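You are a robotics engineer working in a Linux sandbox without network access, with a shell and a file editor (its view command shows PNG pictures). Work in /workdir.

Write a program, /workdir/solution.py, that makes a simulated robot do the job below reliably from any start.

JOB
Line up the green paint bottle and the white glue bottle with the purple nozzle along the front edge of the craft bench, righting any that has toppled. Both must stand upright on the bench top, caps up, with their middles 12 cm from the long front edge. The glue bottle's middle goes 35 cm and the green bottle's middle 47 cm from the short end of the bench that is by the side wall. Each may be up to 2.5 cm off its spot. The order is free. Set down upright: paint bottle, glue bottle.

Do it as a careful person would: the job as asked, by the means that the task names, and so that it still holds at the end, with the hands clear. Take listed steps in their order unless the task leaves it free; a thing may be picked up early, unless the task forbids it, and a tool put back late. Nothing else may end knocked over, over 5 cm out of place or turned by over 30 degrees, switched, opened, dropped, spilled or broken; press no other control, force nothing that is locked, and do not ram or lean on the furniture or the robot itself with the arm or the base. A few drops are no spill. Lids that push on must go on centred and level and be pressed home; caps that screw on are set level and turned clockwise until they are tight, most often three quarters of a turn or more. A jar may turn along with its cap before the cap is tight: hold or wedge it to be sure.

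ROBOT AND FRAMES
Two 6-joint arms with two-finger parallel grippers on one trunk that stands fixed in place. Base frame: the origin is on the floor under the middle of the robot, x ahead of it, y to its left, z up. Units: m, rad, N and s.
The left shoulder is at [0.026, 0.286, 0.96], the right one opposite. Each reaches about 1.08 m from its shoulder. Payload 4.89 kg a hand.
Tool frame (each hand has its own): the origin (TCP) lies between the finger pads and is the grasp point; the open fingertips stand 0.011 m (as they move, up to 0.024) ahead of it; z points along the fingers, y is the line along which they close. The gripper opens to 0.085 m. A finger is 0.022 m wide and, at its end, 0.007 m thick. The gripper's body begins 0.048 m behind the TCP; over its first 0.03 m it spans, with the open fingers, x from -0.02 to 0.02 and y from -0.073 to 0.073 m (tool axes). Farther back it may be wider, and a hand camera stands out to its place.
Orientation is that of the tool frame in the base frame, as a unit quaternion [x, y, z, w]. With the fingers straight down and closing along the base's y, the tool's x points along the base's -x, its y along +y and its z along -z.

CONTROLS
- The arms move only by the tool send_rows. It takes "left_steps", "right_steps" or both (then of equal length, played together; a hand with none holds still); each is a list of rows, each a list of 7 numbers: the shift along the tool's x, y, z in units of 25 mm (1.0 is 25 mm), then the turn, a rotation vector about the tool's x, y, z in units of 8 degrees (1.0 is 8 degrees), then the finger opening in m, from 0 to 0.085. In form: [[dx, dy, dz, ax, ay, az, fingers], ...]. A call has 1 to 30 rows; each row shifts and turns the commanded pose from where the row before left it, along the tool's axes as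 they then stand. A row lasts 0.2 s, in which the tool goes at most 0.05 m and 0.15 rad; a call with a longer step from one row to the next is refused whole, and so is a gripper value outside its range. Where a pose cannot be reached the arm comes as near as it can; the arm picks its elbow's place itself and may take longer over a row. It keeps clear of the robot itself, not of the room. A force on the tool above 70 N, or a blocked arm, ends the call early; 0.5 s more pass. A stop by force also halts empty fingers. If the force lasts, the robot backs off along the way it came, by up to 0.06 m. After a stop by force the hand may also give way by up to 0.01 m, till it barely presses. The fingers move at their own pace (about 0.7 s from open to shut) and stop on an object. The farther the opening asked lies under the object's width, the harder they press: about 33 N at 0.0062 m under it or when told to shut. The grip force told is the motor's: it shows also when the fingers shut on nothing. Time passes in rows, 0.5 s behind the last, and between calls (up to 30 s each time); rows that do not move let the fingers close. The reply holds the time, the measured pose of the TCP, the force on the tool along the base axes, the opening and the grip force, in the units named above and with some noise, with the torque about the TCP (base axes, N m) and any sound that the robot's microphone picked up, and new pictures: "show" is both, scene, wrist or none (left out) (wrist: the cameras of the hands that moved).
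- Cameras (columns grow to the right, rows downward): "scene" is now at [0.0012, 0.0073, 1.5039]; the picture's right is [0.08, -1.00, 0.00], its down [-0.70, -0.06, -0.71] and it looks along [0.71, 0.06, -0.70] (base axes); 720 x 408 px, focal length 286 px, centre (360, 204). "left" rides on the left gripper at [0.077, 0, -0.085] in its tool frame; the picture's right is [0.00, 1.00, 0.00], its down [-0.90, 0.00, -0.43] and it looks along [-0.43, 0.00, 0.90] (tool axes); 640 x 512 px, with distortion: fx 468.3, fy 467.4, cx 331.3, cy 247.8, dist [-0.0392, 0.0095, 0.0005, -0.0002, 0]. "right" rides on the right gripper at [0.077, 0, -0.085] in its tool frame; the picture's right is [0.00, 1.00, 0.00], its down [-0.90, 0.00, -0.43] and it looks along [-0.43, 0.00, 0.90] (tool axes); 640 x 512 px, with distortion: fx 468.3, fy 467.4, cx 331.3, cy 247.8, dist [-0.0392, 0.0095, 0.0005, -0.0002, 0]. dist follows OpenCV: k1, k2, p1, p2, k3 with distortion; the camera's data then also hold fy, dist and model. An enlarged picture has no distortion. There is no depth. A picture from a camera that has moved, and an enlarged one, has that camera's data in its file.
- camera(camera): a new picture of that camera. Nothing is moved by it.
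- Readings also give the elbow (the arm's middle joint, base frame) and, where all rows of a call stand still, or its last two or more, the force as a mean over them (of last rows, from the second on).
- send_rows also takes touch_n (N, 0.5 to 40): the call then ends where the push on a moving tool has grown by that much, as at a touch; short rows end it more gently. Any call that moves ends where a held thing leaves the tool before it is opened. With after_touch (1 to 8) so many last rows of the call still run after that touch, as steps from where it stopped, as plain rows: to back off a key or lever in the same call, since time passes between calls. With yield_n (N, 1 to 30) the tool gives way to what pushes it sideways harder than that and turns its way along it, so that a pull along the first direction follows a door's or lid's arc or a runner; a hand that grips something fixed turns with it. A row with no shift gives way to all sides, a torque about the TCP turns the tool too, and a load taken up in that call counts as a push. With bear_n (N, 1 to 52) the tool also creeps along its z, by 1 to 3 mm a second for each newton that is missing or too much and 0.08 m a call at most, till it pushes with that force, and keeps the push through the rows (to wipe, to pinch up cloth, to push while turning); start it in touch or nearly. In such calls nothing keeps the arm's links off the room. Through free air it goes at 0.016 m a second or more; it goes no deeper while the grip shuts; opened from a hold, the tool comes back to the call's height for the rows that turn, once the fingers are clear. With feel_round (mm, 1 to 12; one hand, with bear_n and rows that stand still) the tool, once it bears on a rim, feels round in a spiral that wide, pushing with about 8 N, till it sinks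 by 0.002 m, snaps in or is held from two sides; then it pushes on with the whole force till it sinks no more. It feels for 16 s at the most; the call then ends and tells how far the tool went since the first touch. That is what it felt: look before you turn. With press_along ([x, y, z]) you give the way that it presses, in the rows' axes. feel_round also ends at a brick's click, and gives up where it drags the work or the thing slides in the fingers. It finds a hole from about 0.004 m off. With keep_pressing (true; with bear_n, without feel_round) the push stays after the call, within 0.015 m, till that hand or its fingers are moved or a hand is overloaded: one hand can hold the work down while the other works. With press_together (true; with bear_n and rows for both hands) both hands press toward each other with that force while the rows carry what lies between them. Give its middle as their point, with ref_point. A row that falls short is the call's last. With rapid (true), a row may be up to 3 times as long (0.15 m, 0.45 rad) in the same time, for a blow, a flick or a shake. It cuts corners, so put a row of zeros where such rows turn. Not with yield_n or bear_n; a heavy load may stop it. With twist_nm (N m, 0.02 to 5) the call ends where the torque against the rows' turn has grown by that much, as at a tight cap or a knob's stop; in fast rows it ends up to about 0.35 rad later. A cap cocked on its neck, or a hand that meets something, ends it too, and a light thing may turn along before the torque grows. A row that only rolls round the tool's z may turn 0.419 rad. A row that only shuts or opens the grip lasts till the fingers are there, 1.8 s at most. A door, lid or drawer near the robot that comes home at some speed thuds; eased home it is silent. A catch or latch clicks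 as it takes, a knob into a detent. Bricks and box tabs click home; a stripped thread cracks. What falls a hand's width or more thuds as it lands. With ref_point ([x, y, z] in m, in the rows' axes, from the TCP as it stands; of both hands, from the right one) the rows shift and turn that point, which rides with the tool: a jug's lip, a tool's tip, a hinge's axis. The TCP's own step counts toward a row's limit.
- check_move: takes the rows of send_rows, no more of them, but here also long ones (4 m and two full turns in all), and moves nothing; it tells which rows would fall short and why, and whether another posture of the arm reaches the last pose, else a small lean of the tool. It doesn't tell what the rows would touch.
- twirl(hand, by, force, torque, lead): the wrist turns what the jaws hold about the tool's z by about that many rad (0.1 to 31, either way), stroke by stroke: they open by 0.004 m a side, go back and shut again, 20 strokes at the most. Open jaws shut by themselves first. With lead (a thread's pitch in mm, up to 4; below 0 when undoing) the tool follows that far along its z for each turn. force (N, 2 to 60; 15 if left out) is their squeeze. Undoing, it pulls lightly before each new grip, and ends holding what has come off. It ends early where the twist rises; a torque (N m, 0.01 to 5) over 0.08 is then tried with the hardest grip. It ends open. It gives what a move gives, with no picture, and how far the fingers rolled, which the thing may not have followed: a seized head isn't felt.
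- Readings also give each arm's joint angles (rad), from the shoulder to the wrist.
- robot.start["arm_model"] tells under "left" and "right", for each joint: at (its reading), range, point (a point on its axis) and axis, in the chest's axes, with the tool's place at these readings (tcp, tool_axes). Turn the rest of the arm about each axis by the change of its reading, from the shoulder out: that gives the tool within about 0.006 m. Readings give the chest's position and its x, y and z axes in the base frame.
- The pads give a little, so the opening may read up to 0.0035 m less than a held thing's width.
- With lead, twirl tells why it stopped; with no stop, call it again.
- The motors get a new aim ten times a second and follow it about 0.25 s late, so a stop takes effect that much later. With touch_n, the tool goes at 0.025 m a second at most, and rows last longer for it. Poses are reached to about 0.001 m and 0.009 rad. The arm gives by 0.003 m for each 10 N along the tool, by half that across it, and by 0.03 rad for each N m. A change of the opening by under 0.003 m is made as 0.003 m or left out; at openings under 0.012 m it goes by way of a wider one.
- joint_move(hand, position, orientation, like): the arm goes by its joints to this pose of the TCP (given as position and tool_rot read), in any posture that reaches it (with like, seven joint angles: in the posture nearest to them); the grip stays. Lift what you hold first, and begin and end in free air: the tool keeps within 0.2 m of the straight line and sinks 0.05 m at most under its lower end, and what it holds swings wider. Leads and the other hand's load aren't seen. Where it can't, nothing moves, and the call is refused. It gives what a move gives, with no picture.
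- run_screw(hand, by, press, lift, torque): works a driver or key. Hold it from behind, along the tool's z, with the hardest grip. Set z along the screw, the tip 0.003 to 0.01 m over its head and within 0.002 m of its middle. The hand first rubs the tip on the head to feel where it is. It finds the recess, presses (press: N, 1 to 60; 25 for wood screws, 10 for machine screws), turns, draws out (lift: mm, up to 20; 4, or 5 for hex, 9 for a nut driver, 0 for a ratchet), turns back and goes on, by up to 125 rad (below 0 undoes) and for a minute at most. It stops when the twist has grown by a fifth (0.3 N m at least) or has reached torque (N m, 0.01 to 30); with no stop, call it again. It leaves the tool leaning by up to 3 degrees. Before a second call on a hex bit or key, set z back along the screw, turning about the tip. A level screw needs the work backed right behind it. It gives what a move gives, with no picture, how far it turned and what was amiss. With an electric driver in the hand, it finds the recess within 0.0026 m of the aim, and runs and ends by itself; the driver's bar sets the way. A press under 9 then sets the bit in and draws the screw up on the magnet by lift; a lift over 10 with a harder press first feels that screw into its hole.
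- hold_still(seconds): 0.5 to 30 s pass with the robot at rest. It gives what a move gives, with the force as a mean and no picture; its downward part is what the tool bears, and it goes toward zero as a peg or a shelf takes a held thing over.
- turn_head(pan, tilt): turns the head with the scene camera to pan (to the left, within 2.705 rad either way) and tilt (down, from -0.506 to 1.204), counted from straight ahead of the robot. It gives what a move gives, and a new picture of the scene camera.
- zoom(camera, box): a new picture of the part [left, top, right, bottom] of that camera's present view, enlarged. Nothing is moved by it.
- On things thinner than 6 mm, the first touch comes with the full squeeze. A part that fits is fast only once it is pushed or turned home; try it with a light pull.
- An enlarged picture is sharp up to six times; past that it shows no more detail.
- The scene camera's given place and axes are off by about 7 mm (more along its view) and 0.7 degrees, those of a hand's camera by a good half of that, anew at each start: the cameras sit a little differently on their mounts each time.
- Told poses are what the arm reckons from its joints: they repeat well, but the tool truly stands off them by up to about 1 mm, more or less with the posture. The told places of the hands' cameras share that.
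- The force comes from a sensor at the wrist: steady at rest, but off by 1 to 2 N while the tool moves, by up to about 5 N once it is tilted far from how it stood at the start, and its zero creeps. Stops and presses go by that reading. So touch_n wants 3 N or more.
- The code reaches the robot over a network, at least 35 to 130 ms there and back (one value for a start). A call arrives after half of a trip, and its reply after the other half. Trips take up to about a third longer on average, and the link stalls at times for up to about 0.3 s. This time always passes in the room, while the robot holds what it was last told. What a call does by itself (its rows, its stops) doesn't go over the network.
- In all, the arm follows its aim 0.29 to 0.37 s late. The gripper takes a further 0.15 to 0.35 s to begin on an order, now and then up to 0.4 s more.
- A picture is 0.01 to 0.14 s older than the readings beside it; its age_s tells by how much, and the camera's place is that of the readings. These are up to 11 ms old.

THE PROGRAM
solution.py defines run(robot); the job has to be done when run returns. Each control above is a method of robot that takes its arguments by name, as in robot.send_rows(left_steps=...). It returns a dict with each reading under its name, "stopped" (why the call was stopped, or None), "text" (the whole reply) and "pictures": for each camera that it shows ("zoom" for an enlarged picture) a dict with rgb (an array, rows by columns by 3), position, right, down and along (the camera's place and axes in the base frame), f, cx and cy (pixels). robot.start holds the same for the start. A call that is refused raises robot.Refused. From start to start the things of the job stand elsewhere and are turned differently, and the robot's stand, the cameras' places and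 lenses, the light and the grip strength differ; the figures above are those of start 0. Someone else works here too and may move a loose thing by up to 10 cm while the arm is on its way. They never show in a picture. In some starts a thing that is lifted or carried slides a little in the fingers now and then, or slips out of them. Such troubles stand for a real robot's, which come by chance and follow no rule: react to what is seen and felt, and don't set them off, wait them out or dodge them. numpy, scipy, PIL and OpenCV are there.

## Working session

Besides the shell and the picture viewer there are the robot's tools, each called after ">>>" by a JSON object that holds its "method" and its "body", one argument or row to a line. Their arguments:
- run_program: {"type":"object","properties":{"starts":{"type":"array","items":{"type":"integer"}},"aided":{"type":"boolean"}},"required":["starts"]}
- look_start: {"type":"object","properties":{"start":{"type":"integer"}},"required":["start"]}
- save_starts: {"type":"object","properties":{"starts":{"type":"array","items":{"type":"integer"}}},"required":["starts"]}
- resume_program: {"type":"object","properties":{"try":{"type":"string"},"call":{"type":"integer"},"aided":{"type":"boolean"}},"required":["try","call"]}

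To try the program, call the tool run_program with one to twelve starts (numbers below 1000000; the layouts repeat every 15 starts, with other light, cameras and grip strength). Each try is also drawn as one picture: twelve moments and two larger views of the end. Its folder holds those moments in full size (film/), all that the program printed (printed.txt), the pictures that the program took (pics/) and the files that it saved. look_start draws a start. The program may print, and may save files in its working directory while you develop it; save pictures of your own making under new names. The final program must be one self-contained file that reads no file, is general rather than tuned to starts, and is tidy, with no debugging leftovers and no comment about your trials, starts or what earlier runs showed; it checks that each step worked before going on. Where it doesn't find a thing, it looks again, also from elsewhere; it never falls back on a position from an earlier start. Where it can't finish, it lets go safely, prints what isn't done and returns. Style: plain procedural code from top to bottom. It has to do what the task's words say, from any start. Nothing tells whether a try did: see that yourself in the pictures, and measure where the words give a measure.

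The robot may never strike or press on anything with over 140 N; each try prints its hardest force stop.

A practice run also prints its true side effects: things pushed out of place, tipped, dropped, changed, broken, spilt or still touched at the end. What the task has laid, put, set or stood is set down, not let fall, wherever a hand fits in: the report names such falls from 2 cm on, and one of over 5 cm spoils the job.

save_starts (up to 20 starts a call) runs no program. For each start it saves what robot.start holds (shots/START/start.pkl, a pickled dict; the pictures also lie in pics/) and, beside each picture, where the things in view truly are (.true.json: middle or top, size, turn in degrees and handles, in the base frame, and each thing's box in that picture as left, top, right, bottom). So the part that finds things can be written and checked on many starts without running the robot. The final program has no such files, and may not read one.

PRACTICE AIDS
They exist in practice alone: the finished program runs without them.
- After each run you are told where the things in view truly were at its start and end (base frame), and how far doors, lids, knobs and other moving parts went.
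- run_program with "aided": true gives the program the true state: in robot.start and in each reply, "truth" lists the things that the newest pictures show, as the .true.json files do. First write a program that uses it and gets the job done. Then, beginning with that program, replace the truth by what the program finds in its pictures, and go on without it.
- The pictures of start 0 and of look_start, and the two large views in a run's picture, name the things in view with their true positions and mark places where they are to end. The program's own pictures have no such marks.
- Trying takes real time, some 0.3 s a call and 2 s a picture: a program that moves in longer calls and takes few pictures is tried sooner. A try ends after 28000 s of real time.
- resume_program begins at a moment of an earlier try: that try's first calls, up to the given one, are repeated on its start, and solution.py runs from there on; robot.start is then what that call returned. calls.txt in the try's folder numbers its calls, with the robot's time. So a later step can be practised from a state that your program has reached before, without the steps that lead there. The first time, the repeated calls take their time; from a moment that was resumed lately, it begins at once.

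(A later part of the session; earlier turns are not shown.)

>>> {"method": "run_program", "body": {
  "starts": [0,2,3,10,13,31],
  "aided": true
}}

```text
start 0: the program ran to its end; ended at 271 s after 177 calls; force stops 0; side effects: none; picture: runs/015_start0/film.png
truly, at the start (base frame, m): paint bottle middle [0.724, 0.187, 0.889], turned 180.0 degrees; craft bench top [0.875, 0.52, 0.86], turned -90.0 degrees; glue bottle middle [0.788, -0.264, 0.947], turned 44.0 degrees; bottle cap middle [0.724, 0.113, 0.889], turned 180.0 degrees; pink eraser middle [0.72, 0.28, 0.888], turned 92.0 degrees; thread spool middle [0.72, 0.331, 0.881], turned -90.0 degrees
truly, at the end (base frame, m): paint bottle middle [0.69, 0.015, 0.939], turned 93.0 degrees; craft bench top [0.875, 0.52, 0.86], turned -90.0 degrees; glue bottle middle [0.69, -0.104, 0.947], turned 118.0 degrees; bottle cap middle [0.69, 0.015, 1.013], turned 93.0 degrees
truly, parts that move: horse near hindleg turns from -40 (shut) to 70 (open) degrees: 0 at the start, 0 to 0 on the way, 0 at the end; horse tail turns from -70 (shut) to 10 (open) degrees: 0 at the start, 0 to 0 on the way, 0 at the end; horse near foreleg turns from -40 (shut) to 70 (open) degrees: -0 at the start, -0 to -0 on the way, -0 at the end; horse near hind cannon turns from -80 (shut) to 20 (open) degrees: -0 at the start, -0 to -0 on the way, -0 at the end; horse neck turns from -70 (shut) to 15 (open) degrees: -0 at the start, -0 to -0 on the way, -0 at the end; horse near fore cannon turns from -80 (shut) to 20 (open) degrees: -0 at the start, -0 to -0 on the way, -0 at the end; horse off hindleg turns from -40 (shut) to 70 (open) degrees: 0 at the start, 0 to 0 on the way, 0 at the end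; horse head turns from -30 (shut) to 30 (open) degrees: -0 at the start, -0 to -0 on the way, -0 at the end
topple paint bottle 0
topple glue bottle -50
The paint bottle stands on its spot.
The glue bottle stands on its spot.

start 2: the program ran to its end; ended at 290 s after 183 calls; force stops 0; side effects: none; picture: runs/015_start2/film.png
truly, at the start (base frame, m): paint bottle middle [0.724, 0.187, 0.889], turned 180.0 degrees; craft bench top [0.875, 0.52, 0.86], turned -90.0 degrees; glue bottle middle [0.737, -0.235, 0.947], turned -138.0 degrees; pink eraser middle [0.72, 0.28, 0.888], turned 92.0 degrees; bottle cap middle [0.724, 0.113, 0.889], turned 180.0 degrees; thread spool middle [0.72, 0.331, 0.881], turned -90.0 degrees
truly, at the end (base frame, m): paint bottle middle [0.684, 0.01, 0.939], turned -156.0 degrees; craft bench top [0.875, 0.52, 0.86], turned -90.0 degrees; glue bottle middle [0.682, -0.109, 0.948], turned -58.0 degrees; back room light switch rocker middle [0.3, -0.585, 1.293], turned to 7.0 degrees (shut -7.0, open 7.0); bottle cap middle [0.684, 0.01, 1.013], turned -156.0 degrees
truly, parts that move: horse near hindleg turns from -40 (shut) to 70 (open) degrees: 0 at the start, 0 to 0 on the way, 0 at the end; horse near hind cannon turns from -80 (shut) to 20 (open) degrees: -0 at the start, -0 to -0 on the way, -0 at the end; horse neck turns from -70 (shut) to 15 (open) degrees: -0 at the start, -0 to -0 on the way, -0 at the end; horse near fore cannon turns from -80 (shut) to 20 (open) degrees: -0 at the start, -0 to -0 on the way, -0 at the end; back room light switch rocker turns from -7 (shut) to 7 (open) degrees: 7 at the start, 7 to 7 on the way, 7 at the end; horse head turns from -30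 (shut) to 30 (open) degrees: -0 at the start, -0 to -0 on the way, -0 at the end; horse tail turns from -70 (shut) to 10 (open) degrees: 0 at the start, 0 to 0 on the way, 0 at the end; horse near foreleg turns from -40 (shut) to 70 (open) degrees: -0 at the start, -0 to -0 on the way, -0 at the end
topple paint bottle -60
The paint bottle slid in the fingers; setting it down to grip it anew.
topple glue bottle -90
The glue bottle was not reached where it had been seen; looking for it again.
The glue bottle slid in the fingers; setting it down to grip it anew.
The glue bottle slid in the fingers; setting it down to grip it anew.
The paint bottle stands on its spot.
The glue bottle stands on its spot.

start 3: the program ran to its end; ended at 192 s after 126 calls; force stops 0; side effects: none; picture: runs/015_start3/film.png
truly, at the start (base frame, m): paint bottle middle [0.724, 0.137, 0.889], turned 180.0 degrees; craft bench top [0.875, 0.47, 0.86], turned -90.0 degrees; glue bottle middle [0.738, -0.245, 0.947], turned 168.0 degrees; horse near hindleg middle [0.9, -0.413, 0.995], turned to 0.0 degrees (shut -40.0, open 70.0); horse near foreleg middle [0.943, -0.294, 0.995], turned to -0.0 degrees (shut -40.0, open 70.0); bottle cap middle [0.724, 0.063, 0.889], turned 180.0 degrees; horse neck middle [0.986, -0.275, 1.101], turned to -0.0 degrees (shut -70.0, open 15.0); pink eraser middle [0.72, 0.23, 0.888], turned 92.0 degrees; wooden model horse middle [0.954, -0.363, 0.969], turned -110.0 degrees; horse near hind cannon middle [0.898, -0.418, 0.914], turned to -0.0 degrees (shut -80.0, open 20.0); horse head middle [1.003, -0.229, 1.125], turned to -0.0 degrees (shut -30.0, open 30.0); thread spool middle [0.72, 0.281, 0.881], turned -90.0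 degrees; horse near fore cannon middle [0.943, -0.294, 0.914], turned to -0.0 degrees (shut -80.0, open 20.0)
truly, at the end (base frame, m): paint bottle middle [0.687, -0.036, 0.939], turned 18.0 degrees; craft bench top [0.875, 0.47, 0.86], turned -90.0 degrees; glue bottle middle [0.686, -0.156, 0.947], turned 171.0 degrees; back room light switch rocker middle [0.3, -0.635, 1.293], turned to 7.0 degrees (shut -7.0, open 7.0); bottle cap middle [0.687, -0.036, 1.013], turned 18.0 degrees
truly, parts that move: horse near hindleg turns from -40 (shut) to 70 (open) degrees: 0 at the start, 0 to 0 on the way, 0 at the end; horse near foreleg turns from -40 (shut) to 70 (open) degrees: -0 at the start, -0 to -0 on the way, -0 at the end; horse neck turns from -70 (shut) to 15 (open) degrees: -0 at the start, -0 to -0 on the way, -0 at the end; horse near hind cannon turns from -80 (shut) to 20 (open) degrees: -0 at the start, -0 to -0 on the way, -0 at the end; horse head turns from -30 (shut) to 30 (open) degrees: -0 at the start, -0 to -0 on the way, -0 at the end; horse near fore cannon turns from -80 (shut) to 20 (open) degrees: -0 at the start, -0 to -0 on the way, -0 at the end; horse tail turns from -70 (shut) to 10 (open) degrees: 0 at the start, 0 to 0 on the way, 0 at the end; horse off hindleg turns from -40 (shut) to 70 (open) degrees: 0 at the start, 0 to 0 on the way, 0 at the end
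topple paint bottle -60
The paint bottle slid in the fingers; setting it down to grip it anew.
topple glue bottle -50
The glue bottle slid in the fingers; setting it down to grip it anew.
The glue bottle slid in the fingers; setting it down to grip it anew.
The paint bottle stands on its spot.
The glue bottle stands on its spot.

start 10: the program ran to its end; ended at 248 s after 161 calls; force stops 0; side effects: none; picture: runs/015_start10/film.png
truly, at the start (base frame, m): paint bottle middle [0.724, 0.137, 0.889], turned 180.0 degrees; craft bench top [0.875, 0.47, 0.86], turned -90.0 degrees; glue bottle middle [0.752, -0.254, 0.947], turned -139.0 degrees; pink eraser middle [0.72, 0.23, 0.888], turned 92.0 degrees; bottle cap middle [0.724, 0.063, 0.889], turned 180.0 degrees
truly, at the end (base frame, m): paint bottle middle [0.687, -0.035, 0.939], turned 42.0 degrees; craft bench top [0.875, 0.47, 0.86], turned -90.0 degrees; glue bottle middle [0.687, -0.155, 0.947], turned -87.0 degrees; bottle cap middle [0.687, -0.035, 1.013], turned 42.0 degrees
truly, parts that move: horse near hindleg turns from -40 (shut) to 70 (open) degrees: 0 at the start, 0 to 0 on the way, 0 at the end; horse near foreleg turns from -40 (shut) to 70 (open) degrees: -0 at the start, -0 to -0 on the way, -0 at the end; horse near hind cannon turns from -80 (shut) to 20 (open) degrees: -0 at the start, -0 to -0 on the way, -0 at the end; horse neck turns from -70 (shut) to 15 (open) degrees: -0 at the start, -0 to -0 on the way, -0 at the end; horse head turns from -30 (shut) to 30 (open) degrees: -0 at the start, -0 to -0 on the way, -0 at the end; horse near fore cannon turns from -80 (shut) to 20 (open) degrees: -0 at the start, -0 to -0 on the way,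 -0 at the end; horse off hindleg turns from -40 (shut) to 70 (open) degrees: 0 at the start, 0 to 0 on the way, 0 at the end; horse off hind cannon turns from -80 (shut) to 20 (open) degrees: -0 at the start, -0 to -0 on the way, -0 at the end
topple paint bottle -60
topple glue bottle -90
The glue bottle slid in the fingers; setting it down to grip it anew.
The paint bottle stands on its spot.
The glue bottle stands on its spot.

start 13: the program ran to its end; ended at 246 s after 162 calls; force stops 0; side effects: none; picture: runs/015_start13/film.png
truly, at the start (base frame, m): paint bottle middle [0.724, 0.187, 0.889], turned 180.0 degrees; craft bench top [0.875, 0.52, 0.86], turned -90.0 degrees; glue bottle middle [0.739, -0.264, 0.947], turned 140.0 degrees
truly, at the end (base frame, m): paint bottle middle [0.685, 0.014, 0.939], turned -43.0 degrees; craft bench top [0.875, 0.52, 0.86], turned -90.0 degrees; glue bottle middle [0.686, -0.107, 0.947], turned -61.0 degrees; bottle cap middle [0.685, 0.014, 1.013], turned -43.0 degrees
truly, parts that move: horse near hindleg turns from -40 (shut) to 70 (open) degrees: 0 at the start, 0 to 0 on the way, 0 at the end; horse near foreleg turns from -40 (shut) to 70 (open) degrees: -0 at the start, -0 to -0 on the way, -0 at the end; horse near hind cannon turns from -80 (shut) to 20 (open) degrees: -0 at the start, -0 to -0 on the way, -0 at the end; horse neck turns from -70 (shut) to 15 (open) degrees: -0 at the start, -0 to -0 on the way, -0 at the end; horse near fore cannon turns from -80 (shut) to 20 (open) degrees: -0 at the start, -0 to -0 on the way, -0 at the end; horse tail turns from -70 (shut) to 10 (open) degrees: 0 at the start, 0 to 0 on the way, 0 at the end; horse off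 hindleg turns from -40 (shut) to 70 (open) degrees: 0 at the start, 0 to 0 on the way, 0 at the end; horse head turns from -30 (shut) to 30 (open) degrees: -0 at the start, -0 to -0 on the way, -0 at the end
topple paint bottle 30
The paint bottle slid in the fingers; setting it down to grip it anew.
The paint bottle slid in the fingers; setting it down to grip it anew.
topple glue bottle -90
The paint bottle stands on its spot.
The glue bottle stands on its spot.

start 31: the program ran to its end; ended at 184 s after 126 calls; force stops 0; side effects: none; picture: runs/015_start31/film.png
truly, at the start (base frame, m): paint bottle middle [0.344, 0.68, 0.889], turned -135.0 degrees; craft bench top [0.215, 1.022, 0.86], turned -45.0 degrees; glue bottle middle [0.699, 0.415, 0.947], turned 86.0 degrees; thread spool middle [0.24, 0.778, 0.881], turned -45.0 degrees; pink eraser middle [0.275, 0.742, 0.888], turned 137.0 degrees; glue gun switch middle [0.115, 1.064, 0.892], turned to -12.0 degrees (shut -12.0, open 12.0); pyrography pen middle [0.399, 0.923, 0.879], turned -45.0 degrees; pyrography pen switch middle [0.441, 0.88, 0.89], turned to -12.0 degrees (shut -12.0, open 12.0); bottle cap middle [0.397, 0.627, 0.889], turned -135.0 degrees; pen rest tile middle [0.399, 0.923, 0.863], turned -45.0 degrees; small picture frame middle [-0.064, 0.969, 0.867], turned -43.0 degrees; glue gun trigger middle [0.097, 1.098, 0.875], slid to -0.0 (shut 0.0, open 0.012); glue gun middle [0.112, 1.088, 0.875], turned -45.0 degrees; glue gun cord middle [0.241, 1.106, 0.877]
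truly, at the end (base frame, m): paint bottle middle [0.44, 0.526, 0.939], turned 6.0 degrees; glue bottle middle [0.525, 0.442, 0.948], turned 52.0 degrees; bottle cap middle [0.44, 0.526, 1.013], turned 6.0 degrees; horse head middle [0.8, 0.618, 1.125], turned to -0.0 degrees (shut -30.0, open 30.0); pink eraser middle [0.266, 0.752, 0.887], turned -41.0 degrees; horse neck middle [0.821, 0.573, 1.101], turned to -0.0 degrees (shut -70.0, open 15.0); palm sander middle [0.663, 0.719, 0.917], turned -35.0 degrees; thread spool middle [0.24, 0.778, 0.881], turned -45.0 degrees
truly, parts that move: glue gun switch turns from -12 (shut) to 12 (open) degrees: -12 at the start, -12 to -12 on the way, -12 at the end; pyrography pen switch turns from -12 (shut) to 12 (open) degrees: -12 at the start, -12 to -12 on the way, -12 at the end; glue gun trigger slides from 0 (shut) to 12 (open) mm: -0 at the start, -0 to -0 on the way, -0 at the end; horse near hindleg turns from -40 (shut) to 70 (open) degrees: 0 at the start, 0 to 0 on the way, 0 at the end; horse tail turns from -70 (shut) to 10 (open) degrees: 0 at the start, 0 to 0 on the way, 0 at the end; horse near foreleg turns from -40 (shut) to 70 (open) degrees: -0 at the start, -0 to -0 on the way, -0 at the end; horse near hind cannon turns from -80 (shut) to 20 (open) degrees: -0 at the start, -0 to -0 on the way, -0 at the end; horse neck turns from -70 (shut) to 15 (open) degrees: -0 at the start, -0 to -0 on the way, -0 at the end
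topple paint bottle -30
topple glue bottle 60
The paint bottle stands on its spot.
The glue bottle stands on its spot.
```

```bash
cd /workdir; cp dev/final_v1.py solution.py; md5sum solution.py; grep -B7 -A4 "close_in FAILED" runs/015_start2/log.txt | cut -c1-170
```

```text
78a5768de2bb64e1261f7d2974d69a64  solution.py
find_resting paint bottle [683, 10, 939] tilt 0 hd 0 ERR [-1, 0, 0] true tilt 0 foot 0.86 q 0.78 sh 1.00 (0.1s)
plan_move glue bottle right z [-0.01  0.09 -1.  ] x [ 0.11 -0.99 -0.09] yaw -6 via [705, -188, 858] False cost 8.20 (0.7s)
   #126 right 20 t=199.0 p=[719, -301, 1045] F=[0.0, 0.2, -0.4] w=0.0848 g=0.0 
refit glue bottle [720, -299, 879] tilt 90 hd -83 ERR [-1, 0, -2] true tilt 90 foot 0.859 d [0, -1, 0] q0 0.79 q 0.80 (0.0s)
   #128 right 6 t=201.1 p=[718, -293, 946] F=[0.4, -0.4, -0.1] w=0.0848 g=0.1 
refit glue bottle [763, -309, 879] tilt 90 hd -104 ERR [-5, 2, -2] true tilt 90 foot 0.857 d [43, -10, 0] q0 -0.69 q 0.75 (0.0s)
   #130 right 4 t=202.7 p=[720, -300, 1044] F=[0.0, -0.1, -0.8] w=0.0848 g=0.0 
close_in FAILED (0.2s)
   #131 right 16 t=206.9 p=[645, -297, 1173] F=[-0.1, -0.7, -1.1] w=0.0848 g=0.0 
find_resting glue bottle [765, -310, 879] tilt 90 hd -104 ERR [-1, 0, -2] true tilt 90 foot 0.858 q 0.82 sh 1.00 (0.5s)
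   #133 right 9 t=210.2 p=[609, 11, 1172] F=[-0.1, -0.9, -0.5] w=0.0848 g=0.0 
find_resting paint bottle [684, 11, 939] tilt 0 hd 0 ERR [0, 1, 0] true tilt 0 foot 0.86 q 0.77 sh 1.00 (0.1s)
```

>>> {"method": "run_program", "body": {
  "starts": [300000,300001,300002,300003,300004,300006,300008,300010,300011,300012,300013,300016]
}}

```text
start 300000: the program ran to its end; ended at 116 s after 77 calls; force stops 0; side effects: none; picture: runs/016_start300000/film.png
truly, at the start (base frame, m): paint bottle middle [0.724, 0.187, 0.889], turned 180.0 degrees; craft bench top [0.875, 0.52, 0.86], turned -90.0 degrees; glue bottle middle [0.788, -0.264, 0.947], turned 44.0 degrees; back room light switch rocker middle [0.3, -0.585, 1.293], turned to 7.0 degrees (shut -7.0, open 7.0); pink eraser middle [0.72, 0.28, 0.888], turned 92.0 degrees; thread spool middle [0.72, 0.331, 0.881], turned -90.0 degrees; bottle cap middle [0.724, 0.113, 0.889], turned 180.0 degrees
truly, at the end (base frame, m): paint bottle middle [0.682, 0.015, 0.939], turned -38.0 degrees; craft bench top [0.875, 0.52, 0.86], turned -90.0 degrees; glue bottle middle [0.686, -0.11, 0.947], turned 45.0 degrees; back room light switch rocker middle [0.3, -0.585, 1.293], turned to 7.0 degrees (shut -7.0, open 7.0); bottle cap middle [0.682, 0.015, 1.013], turned -38.0 degrees
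truly, parts that move: back room light switch rocker turns from -7 (shut) to 7 (open) degrees: 7 at the start, 7 to 7 on the way, 7 at the end; horse near hindleg turns from -40 (shut) to 70 (open) degrees: 0 at the start, 0 to 0 on the way, 0 at the end; horse tail turns from -70 (shut) to 10 (open) degrees: 0 at the start, 0 to 0 on the way, 0 at the end; horse near foreleg turns from -40 (shut) to 70 (open) degrees: -0 at the start, -0 to -0 on the way, -0 at the end; horse near hind cannon turns from -80 (shut) to 20 (open) degrees: -0 at the start, -0 to -0 on the way, -0 at the end; horse neck turns from -70 (shut) to 15 (open) degrees: -0 at the start, -0 to -0 on the way, -0 at the end; horse near fore cannon turns from -80 (shut) to 20 (open) degrees: -0 at the start, -0 to -0 on the way, -0 at the end; horse head turns from -30 (shut) to 30 (open) degrees: -0 at the start, -0 to -0 on the way, -0 at the end
The paint bottle stands on its spot.
The glue bottle stands on its spot.

start 300001: the program ran to its end; ended at 137 s after 88 calls; force stops 0; side effects: none; picture: runs/016_start300001/film.png
truly, at the start (base frame, m): paint bottle middle [0.344, 0.68, 0.889], turned -135.0 degrees; craft bench top [0.215, 1.022, 0.86], turned -45.0 degrees; glue bottle middle [0.699, 0.415, 0.947], turned 86.0 degrees; bottle cap middle [0.397, 0.627, 0.889], turned -135.0 degrees; sander switch middle [0.654, 0.724, 0.978], turned to -12.0 degrees (shut -12.0, open 12.0); pink eraser middle [0.275, 0.742, 0.888], turned 137.0 degrees; horse head middle [0.8, 0.618, 1.125], turned to -0.0 degrees (shut -30.0, open 30.0)
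truly, at the end (base frame, m): paint bottle middle [0.437, 0.532, 0.939], turned -54.0 degrees; glue bottle middle [0.524, 0.444, 0.947], turned 86.0 degrees; bottle cap middle [0.437, 0.532, 1.013], turned -54.0 degrees; horse head middle [0.8, 0.618, 1.125], turned to -0.0 degrees (shut -30.0, open 30.0); pink eraser middle [0.266, 0.751, 0.887], turned -45.0 degrees; horse neck middle [0.821, 0.573, 1.101], turned to -0.0 degrees (shut -70.0, open 15.0); palm sander middle [0.663, 0.719, 0.917], turned -35.0 degrees; thread spool middle [0.24, 0.778, 0.881], turned -45.0 degrees
truly, parts that move: sander switch turns from -12 (shut) to 12 (open) degrees: -12 at the start, -12 to -12 on the way, -12 at the end; horse head turns from -30 (shut) to 30 (open) degrees: -0 at the start, -0 to -0 on the way, -0 at the end; horse near hindleg turns from -40 (shut) to 70 (open) degrees: 0 at the start, 0 to 0 on the way, 0 at the end; horse tail turns from -70 (shut) to 10 (open) degrees: 0 at the start, 0 to 0 on the way, 0 at the end; horse near foreleg turns from -40 (shut) to 70 (open) degrees: -0 at the start, -0 to -0 on the way, -0 at the end; horse near hind cannon turns from -80 (shut) to 20 (open) degrees: -0 at the start, -0 to -0 on the way, -0 at the end; horse neck turns from -70 (shut) to 15 (open) degrees: -0 at the start, -0 to -0 on the way, -0 at the end; horse near fore cannon turns from -80 (shut) to 20 (open) degrees: -0 at the start, -0 to -0 on the way, -0 at the end
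The paint bottle slid in the fingers; setting it down to grip it anew.
The paint bottle stands on its spot.
The glue bottle stands on its spot.

start 300002: the program ran to its end; ended at 118 s after 75 calls; force stops 0; side effects: none; picture: runs/016_start300002/film.png
truly, at the start (base frame, m): paint bottle middle [0.724, 0.187, 0.889], turned 180.0 degrees; craft bench top [0.875, 0.52, 0.86], turned -90.0 degrees; glue bottle middle [0.737, -0.235, 0.947], turned -138.0 degrees; pink eraser middle [0.72, 0.28, 0.888], turned 92.0 degrees; thread spool middle [0.72, 0.331, 0.881], turned -90.0 degrees; bottle cap middle [0.724, 0.113, 0.889], turned 180.0 degrees
truly, at the end (base frame, m): paint bottle middle [0.685, 0.009, 0.939], turned -38.0 degrees; craft bench top [0.875, 0.52, 0.86], turned -90.0 degrees; glue bottle middle [0.685, -0.112, 0.947], turned -138.0 degrees; bottle cap middle [0.685, 0.009, 1.013], turned -38.0 degrees
truly, parts that move: horse near hindleg turns from -40 (shut) to 70 (open) degrees: 0 at the start, 0 to 0 on the way, 0 at the end; horse tail turns from -70 (shut) to 10 (open) degrees: 0 at the start, 0 to 0 on the way, 0 at the end; horse near foreleg turns from -40 (shut) to 70 (open) degrees: -0 at the start, -0 to -0 on the way, -0 at the end; horse near hind cannon turns from -80 (shut) to 20 (open) degrees: -0 at the start, -0 to -0 on the way, -0 at the end; horse neck turns from -70 (shut) to 15 (open) degrees: -0 at the start, -0 to -0 on the way, -0 at the end; horse near fore cannon turns from -80 (shut) to 20 (open) degrees: -0 at the start, -0 to -0 on the way, -0 at the end; horse head turns from -30 (shut) to 30 (open) degrees: -0 at the start, -0 to -0 on the way, -0 at the end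; horse off hind cannon turns from -80 (shut) to 20 (open) degrees: -0 at the start, -0 to -0 on the way, -0 at the end
The paint bottle stands on its spot.
The glue bottle stands on its spot.

start 300003: the program ran to its end; ended at 116 s after 75 calls; force stops 0; side effects: none; picture: runs/016_start300003/film.png
truly, at the start (base frame, m): paint bottle middle [0.724, 0.137, 0.889], turned 180.0 degrees; craft bench top [0.875, 0.47, 0.86], turned -90.0 degrees; glue bottle middle [0.738, -0.245, 0.947], turned 168.0 degrees; pink eraser middle [0.72, 0.23, 0.888], turned 92.0 degrees; thread spool middle [0.72, 0.281, 0.881], turned -90.0 degrees; bottle cap middle [0.724, 0.063, 0.889], turned 180.0 degrees
truly, at the end (base frame, m): paint bottle middle [0.684, -0.038, 0.939], turned 22.0 degrees; craft bench top [0.875, 0.47, 0.86], turned -90.0 degrees; glue bottle middle [0.685, -0.158, 0.947], turned 168.0 degrees; back room light switch rocker middle [0.3, -0.635, 1.293], turned to 7.0 degrees (shut -7.0, open 7.0); bottle cap middle [0.684, -0.038, 1.013], turned 22.0 degrees
truly, parts that move: horse near hind cannon turns from -80 (shut) to 20 (open) degrees: -0 at the start, -0 to -0 on the way, -0 at the end; horse near hindleg turns from -40 (shut) to 70 (open) degrees: 0 at the start, 0 to 0 on the way, 0 at the end; horse near foreleg turns from -40 (shut) to 70 (open) degrees: -0 at the start, -0 to -0 on the way, -0 at the end; horse neck turns from -70 (shut) to 15 (open) degrees: -0 at the start, -0 to -0 on the way, -0 at the end; horse head turns from -30 (shut) to 30 (open) degrees: -0 at the start, -0 to -0 on the way, -0 at the end; horse near fore cannon turns from -80 (shut) to 20 (open) degrees: -0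 at the start, -0 to -0 on the way, -0 at the end; horse off hindleg turns from -40 (shut) to 70 (open) degrees: 0 at the start, 0 to 0 on the way, 0 at the end; horse off hind cannon turns from -80 (shut) to 20 (open) degrees: -0 at the start, -0 to -0 on the way, -0 at the end
The paint bottle stands on its spot.
The glue bottle stands on its spot.

start 300004: the program ran to its end; ended at 192 s after 116 calls; force stops 0; side effects: none; picture: runs/016_start300004/film.png
truly, at the start (base frame, m): paint bottle middle [0.724, 0.187, 0.889], turned 180.0 degrees; craft bench top [0.875, 0.52, 0.86], turned -90.0 degrees; glue bottle middle [0.781, -0.237, 0.947], turned -122.0 degrees; pink eraser middle [0.72, 0.28, 0.888], turned 92.0 degrees; thread spool middle [0.72, 0.331, 0.881], turned -90.0 degrees; bottle cap middle [0.724, 0.113, 0.889], turned 180.0 degrees
truly, at the end (base frame, m): paint bottle middle [0.685, 0.012, 0.939], turned 32.0 degrees; craft bench top [0.875, 0.52, 0.86], turned -90.0 degrees; glue bottle middle [0.686, -0.108, 0.947], turned -118.0 degrees; bottle cap middle [0.685, 0.012, 1.013], turned 32.0 degrees
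truly, parts that move: horse near hind cannon turns from -80 (shut) to 20 (open) degrees: -0 at the start, -0 to -0 on the way, -0 at the end; horse neck turns from -70 (shut) to 15 (open) degrees: -0 at the start, -0 to -0 on the way, -0 at the end; horse near fore cannon turns from -80 (shut) to 20 (open) degrees: -0 at the start, -0 to -0 on the way, -0 at the end; horse head turns from -30 (shut) to 30 (open) degrees: -0 at the start, -0 to -0 on the way, -0 at the end; horse near hindleg turns from -40 (shut) to 70 (open) degrees: 0 at the start, 0 to 0 on the way, 0 at the end; horse tail turns from -70 (shut) to 10 (open) degrees: 0 at the start, 0 to 0 on the way, 0 at the end; horse near foreleg turns from -40 (shut) to 70 (open) degrees: -0 at the start, -0 to -0 on the way, -0 at the end; horse off hindleg turns from -40 (shut) to 70 (open) degrees: 0 at the start, 0 to 0 on the way, 0 at the end
The paint bottle slipped from the fingers.
The paint bottle slid in the fingers; setting it down to grip it anew.
The paint bottle stands on its spot.
The glue bottle stands on its spot.

start 300006: the program ran to its end; ended at 121 s after 78 calls; force stops 0; side effects: none; picture: runs/016_start300006/film.png
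truly, at the start (base frame, m): paint bottle middle [0.724, 0.137, 0.889], turned 180.0 degrees; craft bench top [0.875, 0.47, 0.86], turned -90.0 degrees; glue bottle middle [0.776, -0.304, 0.947], turned -77.0 degrees; pink eraser middle [0.72, 0.23, 0.888], turned 92.0 degrees; thread spool middle [0.72, 0.281, 0.881], turned -90.0 degrees; bottle cap middle [0.724, 0.063, 0.889], turned 180.0 degrees
truly, at the end (base frame, m): paint bottle middle [0.686, -0.036, 0.939], turned 22.0 degrees; craft bench top [0.875, 0.47, 0.86], turned -90.0 degrees; glue bottle middle [0.687, -0.157, 0.948], turned -76.0 degrees; bottle cap middle [0.686, -0.036, 1.013], turned 22.0 degrees
truly, parts that move: horse near hindleg turns from -40 (shut) to 70 (open) degrees: 0 at the start, 0 to 0 on the way, 0 at the end; horse tail turns from -70 (shut) to 10 (open) degrees: 0 at the start, 0 to 0 on the way, 0 at the end; horse near foreleg turns from -40 (shut) to 70 (open) degrees: -0 at the start, -0 to -0 on the way, -0 at the end; horse near hind cannon turns from -80 (shut) to 20 (open) degrees: -0 at the start, -0 to -0 on the way, -0 at the end; horse neck turns from -70 (shut) to 15 (open) degrees: -0 at the start, -0 to -0 on the way, -0 at the end; horse near fore cannon turns from -80 (shut) to 20 (open) degrees: -0 at the start, -0 to -0 on the way, -0 at the end; horse head turns from -30 (shut) to 30 (open) degrees: -0 at the start, -0 to -0 on the way, -0 at the end; horse off hindleg turns from -40 (shut) to 70 (open) degrees: 0 at the start, 0 to 0 on the way, 0 at the end
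The paint bottle stands on its spot.
The glue bottle stands on its spot.

start 300008: the program ran to its end; ended at 119 s after 77 calls; force stops 0; side effects: none; picture: runs/016_start300008/film.png
truly, at the start (base frame, m): paint bottle middle [0.724, 0.187, 0.889], turned 180.0 degrees; craft bench top [0.875, 0.52, 0.86], turned -90.0 degrees; glue bottle middle [0.798, -0.27, 0.947], turned -153.0 degrees; pink eraser middle [0.72, 0.28, 0.888], turned 92.0 degrees; thread spool middle [0.72, 0.331, 0.881], turned -90.0 degrees; bottle cap middle [0.724, 0.113, 0.889], turned 180.0 degrees
truly, at the end (base frame, m): paint bottle middle [0.687, 0.01, 0.939], turned -38.0 degrees; craft bench top [0.875, 0.52, 0.86], turned -90.0 degrees; glue bottle middle [0.684, -0.11, 0.947], turned -153.0 degrees; bottle cap middle [0.687, 0.01, 1.013], turned -38.0 degrees
truly, parts that move: horse near hindleg turns from -40 (shut) to 70 (open) degrees: 0 at the start, 0 to 0 on the way, 0 at the end; horse tail turns from -70 (shut) to 10 (open) degrees: 0 at the start, 0 to 0 on the way, 0 at the end; horse near foreleg turns from -40 (shut) to 70 (open) degrees: -0 at the start, -0 to -0 on the way, -0 at the end; horse near hind cannon turns from -80 (shut) to 20 (open) degrees: -0 at the start, -0 to -0 on the way, -0 at the end; horse neck turns from -70 (shut) to 15 (open) degrees: -0 at the start, -0 to -0 on the way, -0 at the end; horse near fore cannon turns from -80 (shut) to 20 (open) degrees: -0 at the start, -0 to -0 on the way, -0 at the end; horse off hindleg turns from -40 (shut) to 70 (open) degrees: 0 at the start, 0 to 0 on the way, 0 at the end; horse head turns from -30 (shut) to 30 (open) degrees: -0 at the start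, -0 to -0 on the way, -0 at the end
The paint bottle stands on its spot.
The glue bottle stands on its spot.

start 300010: the program ran to its end; ended at 120 s after 75 calls; force stops 0; side effects: none; picture: runs/016_start300010/film.png
truly, at the start (base frame, m): paint bottle middle [0.724, 0.137, 0.889], turned 180.0 degrees; craft bench top [0.875, 0.47, 0.86], turned -90.0 degrees; glue bottle middle [0.752, -0.254, 0.947], turned -139.0 degrees; horse near hindleg middle [0.9, -0.412, 0.995], turned to 0.0 degrees (shut -40.0, open 70.0); horse near foreleg middle [0.943, -0.294, 0.995], turned to -0.0 degrees (shut -40.0, open 70.0); horse near hind cannon middle [0.898, -0.417, 0.914], turned to -0.0 degrees (shut -80.0, open 20.0); horse neck middle [0.986, -0.275, 1.101], turned to -0.0 degrees (shut -70.0, open 15.0); wooden model horse middle [0.954, -0.363, 0.969], turned -110.0 degrees; horse head middle [1.003, -0.229, 1.125], turned to -0.0 degrees (shut -30.0, open 30.0); horse near fore cannon middle [0.943, -0.293, 0.914], turned to -0.0 degrees (shut -80.0, open 20.0); horse off hind cannon middle [0.962, -0.441, 0.914], turned to -0.0 degrees (shut -80.0, open 20.0)
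truly, at the end (base frame, m): paint bottle middle [0.684, -0.039, 0.939], turned 21.0 degrees; craft bench top [0.875, 0.47, 0.86], turned -90.0 degrees; glue bottle middle [0.685, -0.158, 0.947], turned -139.0 degrees; bottle cap middle [0.684, -0.039, 1.013], turned 21.0 degrees
truly, parts that move: horse near hindleg turns from -40 (shut) to 70 (open) degrees: 0 at the start, 0 to 0 on the way, 0 at the end; horse near foreleg turns from -40 (shut) to 70 (open) degrees: -0 at the start, -0 to -0 on the way, -0 at the end; horse near hind cannon turns from -80 (shut) to 20 (open) degrees: -0 at the start, -0 to -0 on the way, -0 at the end; horse neck turns from -70 (shut) to 15 (open) degrees: -0 at the start, -0 to -0 on the way, -0 at the end; horse head turns from -30 (shut) to 30 (open) degrees: -0 at the start, -0 to -0 on the way, -0 at the end; horse near fore cannon turns from -80 (shut) to 20 (open) degrees: -0 at the start, -0 to -0 on the way, -0 at the end; horse off hind cannon turns from -80 (shut) to 20 (open) degrees: -0 at the start, -0 to -0 on the way, -0 at the end; horse tail turns from -70 (shut) to 10 (open) degrees: 0 at the start, 0 to 0 on the way, 0 at the end
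The paint bottle stands on its spot.
The glue bottle stands on its spot.

start 300011: the program ran to its end; ended at 109 s after 76 calls; force stops 0; side effects: none; picture: runs/016_start300011/film.png
truly, at the start (base frame, m): paint bottle middle [0.724, 0.187, 0.889], turned 180.0 degrees; craft bench top [0.875, 0.52, 0.86], turned -90.0 degrees; glue bottle middle [0.777, -0.198, 0.947], turned 80.0 degrees; pink eraser middle [0.72, 0.28, 0.888], turned 92.0 degrees; thread spool middle [0.72, 0.331, 0.881], turned -90.0 degrees; bottle cap middle [0.724, 0.113, 0.889], turned 180.0 degrees; horse near foreleg middle [0.943, -0.244, 0.995], turned to -0.0 degrees (shut -40.0, open 70.0)
truly, at the end (base frame, m): paint bottle middle [0.684, 0.01, 0.939], turned -38.0 degrees; craft bench top [0.875, 0.52, 0.86], turned -90.0 degrees; glue bottle middle [0.684, -0.106, 0.947], turned 80.0 degrees; back room light switch rocker middle [0.3, -0.585, 1.293], turned to 7.0 degrees (shut -7.0, open 7.0); bottle cap middle [0.684, 0.01, 1.013], turned -38.0 degrees
truly, parts that move: horse near foreleg turns from -40 (shut) to 70 (open) degrees: -0 at the start, -0 to -0 on the way, -0 at the end; horse near hind cannon turns from -80 (shut) to 20 (open) degrees: -0 at the start, -0 to -0 on the way, -0 at the end; horse near hindleg turns from -40 (shut) to 70 (open) degrees: 0 at the start, 0 to 0 on the way, 0 at the end; horse neck turns from -70 (shut) to 15 (open) degrees: -0 at the start, -0 to -0 on the way, -0 at the end; horse head turns from -30 (shut) to 30 (open) degrees: -0 at the start, -0 to -0 on the way, -0 at the end; horse near fore cannon turns from -80 (shut) to 20 (open) degrees: -0 at the start, -0 to -0 on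 the way, -0 at the end; horse off hindleg turns from -40 (shut) to 70 (open) degrees: 0 at the start, 0 to 0 on the way, 0 at the end; horse off hind cannon turns from -80 (shut) to 20 (open) degrees: -0 at the start, -0 to -0 on the way, -0 at the end
The paint bottle stands on its spot.
The glue bottle stands on its spot.

start 300012: the program ran to its end; ended at 116 s after 76 calls; force stops 0; side effects: none; picture: runs/016_start300012/film.png
truly, at the start (base frame, m): paint bottle middle [0.724, 0.187, 0.889], turned 180.0 degrees; craft bench top [0.875, 0.52, 0.86], turned -90.0 degrees; glue bottle middle [0.751, -0.239, 0.947], turned -172.0 degrees; bottle cap middle [0.724, 0.113, 0.889], turned 180.0 degrees
truly, at the end (base frame, m): paint bottle middle [0.684, 0.01, 0.939], turned -38.0 degrees; craft bench top [0.875, 0.52, 0.86], turned -90.0 degrees; glue bottle middle [0.686, -0.108, 0.947], turned -172.0 degrees; bottle cap middle [0.684, 0.01, 1.013], turned -38.0 degrees
truly, parts that move: horse near hindleg turns from -40 (shut) to 70 (open) degrees: 0 at the start, 0 to 0 on the way, 0 at the end; horse near foreleg turns from -40 (shut) to 70 (open) degrees: -0 at the start, -0 to -0 on the way, -0 at the end; horse neck turns from -70 (shut) to 15 (open) degrees: -0 at the start, -0 to -0 on the way, -0 at the end; horse head turns from -30 (shut) to 30 (open) degrees: -0 at the start, -0 to -0 on the way, -0 at the end; horse near fore cannon turns from -80 (shut) to 20 (open) degrees: -0 at the start, -0 to -0 on the way, -0 at the end; horse near hind cannon turns from -80 (shut) to 20 (open) degrees: -0 at the start, -0 to -0 on the way, -0 at the end; horse off hind cannon turns from -80 (shut)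 to 20 (open) degrees: -0 at the start, -0 to -0 on the way, -0 at the end; horse off fore cannon turns from -80 (shut) to 20 (open) degrees: -0 at the start, -0 to -0 on the way, -0 at the end
The paint bottle stands on its spot.
The glue bottle stands on its spot.

start 300013: the program ran to its end; ended at 122 s after 78 calls; force stops 0; side effects: none; picture: runs/016_start300013/film.png
truly, at the start (base frame, m): paint bottle middle [0.724, 0.187, 0.889], turned 180.0 degrees; craft bench top [0.875, 0.52, 0.86], turned -90.0 degrees; glue bottle middle [0.739, -0.264, 0.947], turned 140.0 degrees; bottle cap middle [0.724, 0.113, 0.889], turned 180.0 degrees; pink eraser middle [0.72, 0.28, 0.888], turned 92.0 degrees
truly, at the end (base frame, m): paint bottle middle [0.681, 0.017, 0.939], turned -38.0 degrees; craft bench top [0.875, 0.52, 0.86], turned -90.0 degrees; glue bottle middle [0.683, -0.104, 0.947], turned 140.0 degrees; bottle cap middle [0.681, 0.017, 1.013], turned -38.0 degrees
truly, parts that move: horse near hindleg turns from -40 (shut) to 70 (open) degrees: 0 at the start, 0 to 0 on the way, 0 at the end; horse near hind cannon turns from -80 (shut) to 20 (open) degrees: -0 at the start, -0 to -0 on the way, -0 at the end; horse neck turns from -70 (shut) to 15 (open) degrees: -0 at the start, -0 to -0 on the way, -0 at the end; horse tail turns from -70 (shut) to 10 (open) degrees: 0 at the start, 0 to 0 on the way, 0 at the end; horse near foreleg turns from -40 (shut) to 70 (open) degrees: -0 at the start, -0 to -0 on the way, -0 at the end; horse head turns from -30 (shut) to 30 (open) degrees: -0 at the start, -0 to -0 on the way, -0 at the end; horse near fore cannon turns from -80 (shut) to 20 (open) degrees: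 -0 at the start, -0 to -0 on the way, -0 at the end; horse off hindleg turns from -40 (shut) to 70 (open) degrees: 0 at the start, 0 to 0 on the way, 0 at the end
The paint bottle stands on its spot.
The glue bottle stands on its spot.

start 300016: the program ran to its end; ended at 109 s after 71 calls; force stops 0; side effects: none; picture: runs/016_start300016/film.png
truly, at the start (base frame, m): paint bottle middle [0.344, 0.68, 0.889], turned -135.0 degrees; craft bench top [0.215, 1.022, 0.86], turned -45.0 degrees; glue bottle middle [0.699, 0.415, 0.947], turned 86.0 degrees; back room light switch rocker middle [0.59, -0.166, 1.293], turned to 7.0 degrees (shut -7.0, open 7.0); bottle cap middle [0.397, 0.627, 0.889], turned -135.0 degrees
truly, at the end (base frame, m): paint bottle middle [0.441, 0.525, 0.939], turned -53.0 degrees; glue bottle middle [0.524, 0.442, 0.947], turned 86.0 degrees; bottle cap middle [0.441, 0.525, 1.013], turned -53.0 degrees; horse head middle [0.8, 0.618, 1.125], turned to -0.0 degrees (shut -30.0, open 30.0); pink eraser middle [0.267, 0.751, 0.887], turned -26.0 degrees; horse neck middle [0.821, 0.573, 1.101], turned to -0.0 degrees (shut -70.0, open 15.0); palm sander middle [0.663, 0.719, 0.917], turned -35.0 degrees; thread spool middle [0.24, 0.778, 0.881], turned -45.0 degrees
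truly, parts that move: back room light switch rocker turns from -7 (shut) to 7 (open) degrees: 7 at the start, 7 to 7 on the way, 7 at the end; horse near hindleg turns from -40 (shut) to 70 (open) degrees: 0 at the start, 0 to 0 on the way, 0 at the end; horse tail turns from -70 (shut) to 10 (open) degrees: 0 at the start, 0 to 0 on the way, 0 at the end; horse near foreleg turns from -40 (shut) to 70 (open) degrees: -0 at the start, -0 to -0 on the way, -0 at the end; horse near hind cannon turns from -80 (shut) to 20 (open) degrees: -0 at the start, -0 to -0 on the way, -0 at the end; horse neck turns from -70 (shut) to 15 (open) degrees: -0 at the start, -0 to -0 on the way, -0 at the end; horse near fore cannon turns from -80 (shut) to 20 (open) degrees: -0 at the start, -0 to -0 on the way, -0 at the end; horse head turns from -30 (shut) to 30 (open) degrees: -0 at the start, -0 to -0 on the way, -0 at the end
The paint bottle stands on its spot.
The glue bottle stands on its spot.
```

View /workdir/runs/016_start300004/film.png

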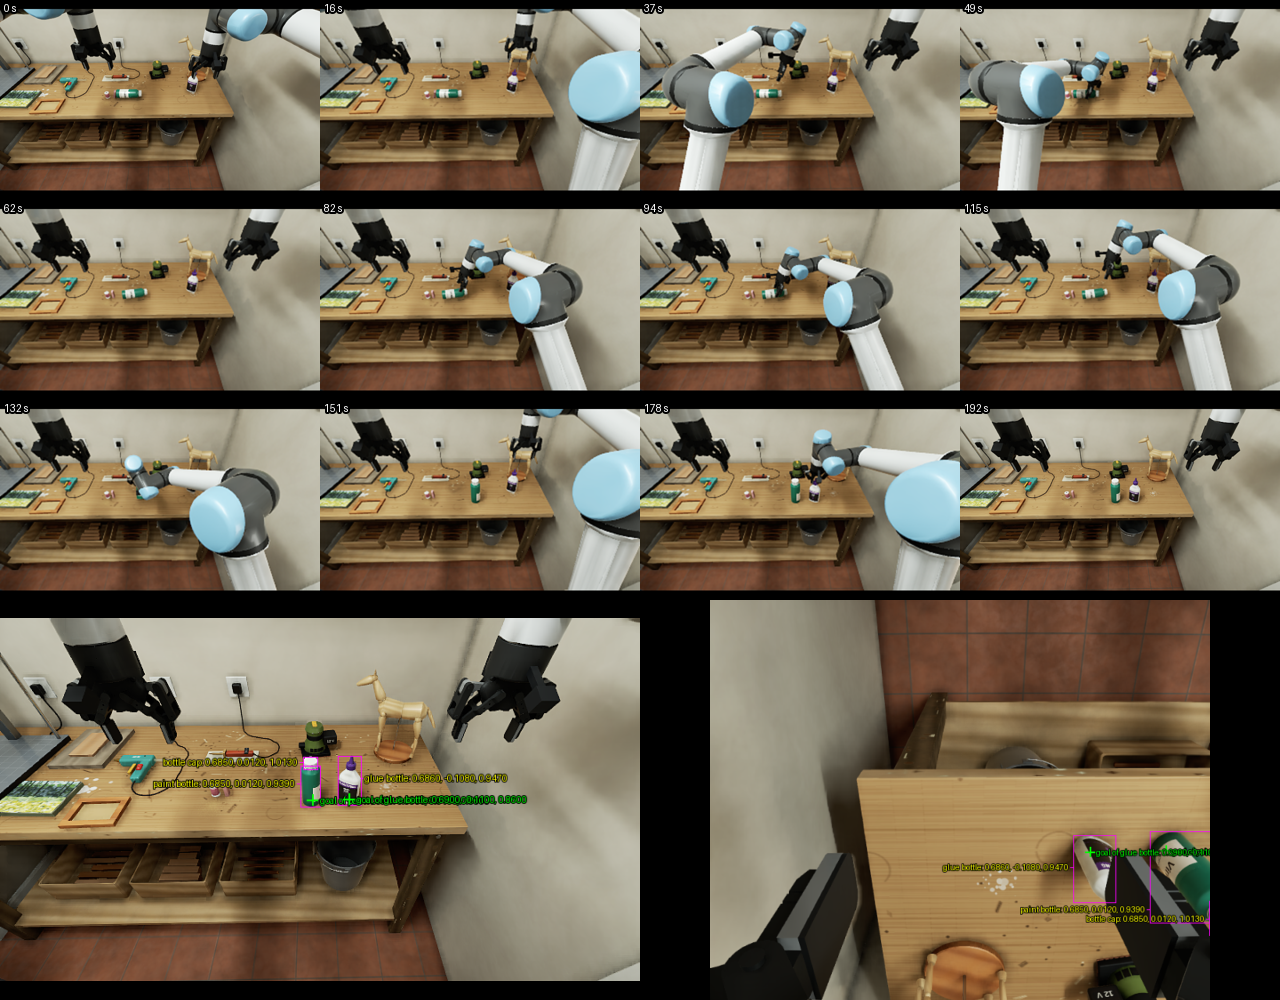

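```bash
cd /workdir; md5sum solution.py dev/final_v1.py; for r in 014 016; do grep -l "slid in\|slipped" runs/${r}_*/printed.txt; done; grep -h "not reached\|Not done\|not right" runs/01[46]_*/printed.txt | wc -l
```

```text
78a5768de2bb64e1261f7d2974d69a64  solution.py
78a5768de2bb64e1261f7d2974d69a64  dev/final_v1.py
runs/014_start22229/printed.txt
runs/014_start4126/printed.txt
runs/014_start77773/printed.txt
runs/016_start300001/printed.txt
runs/016_start300004/printed.txt
0
```

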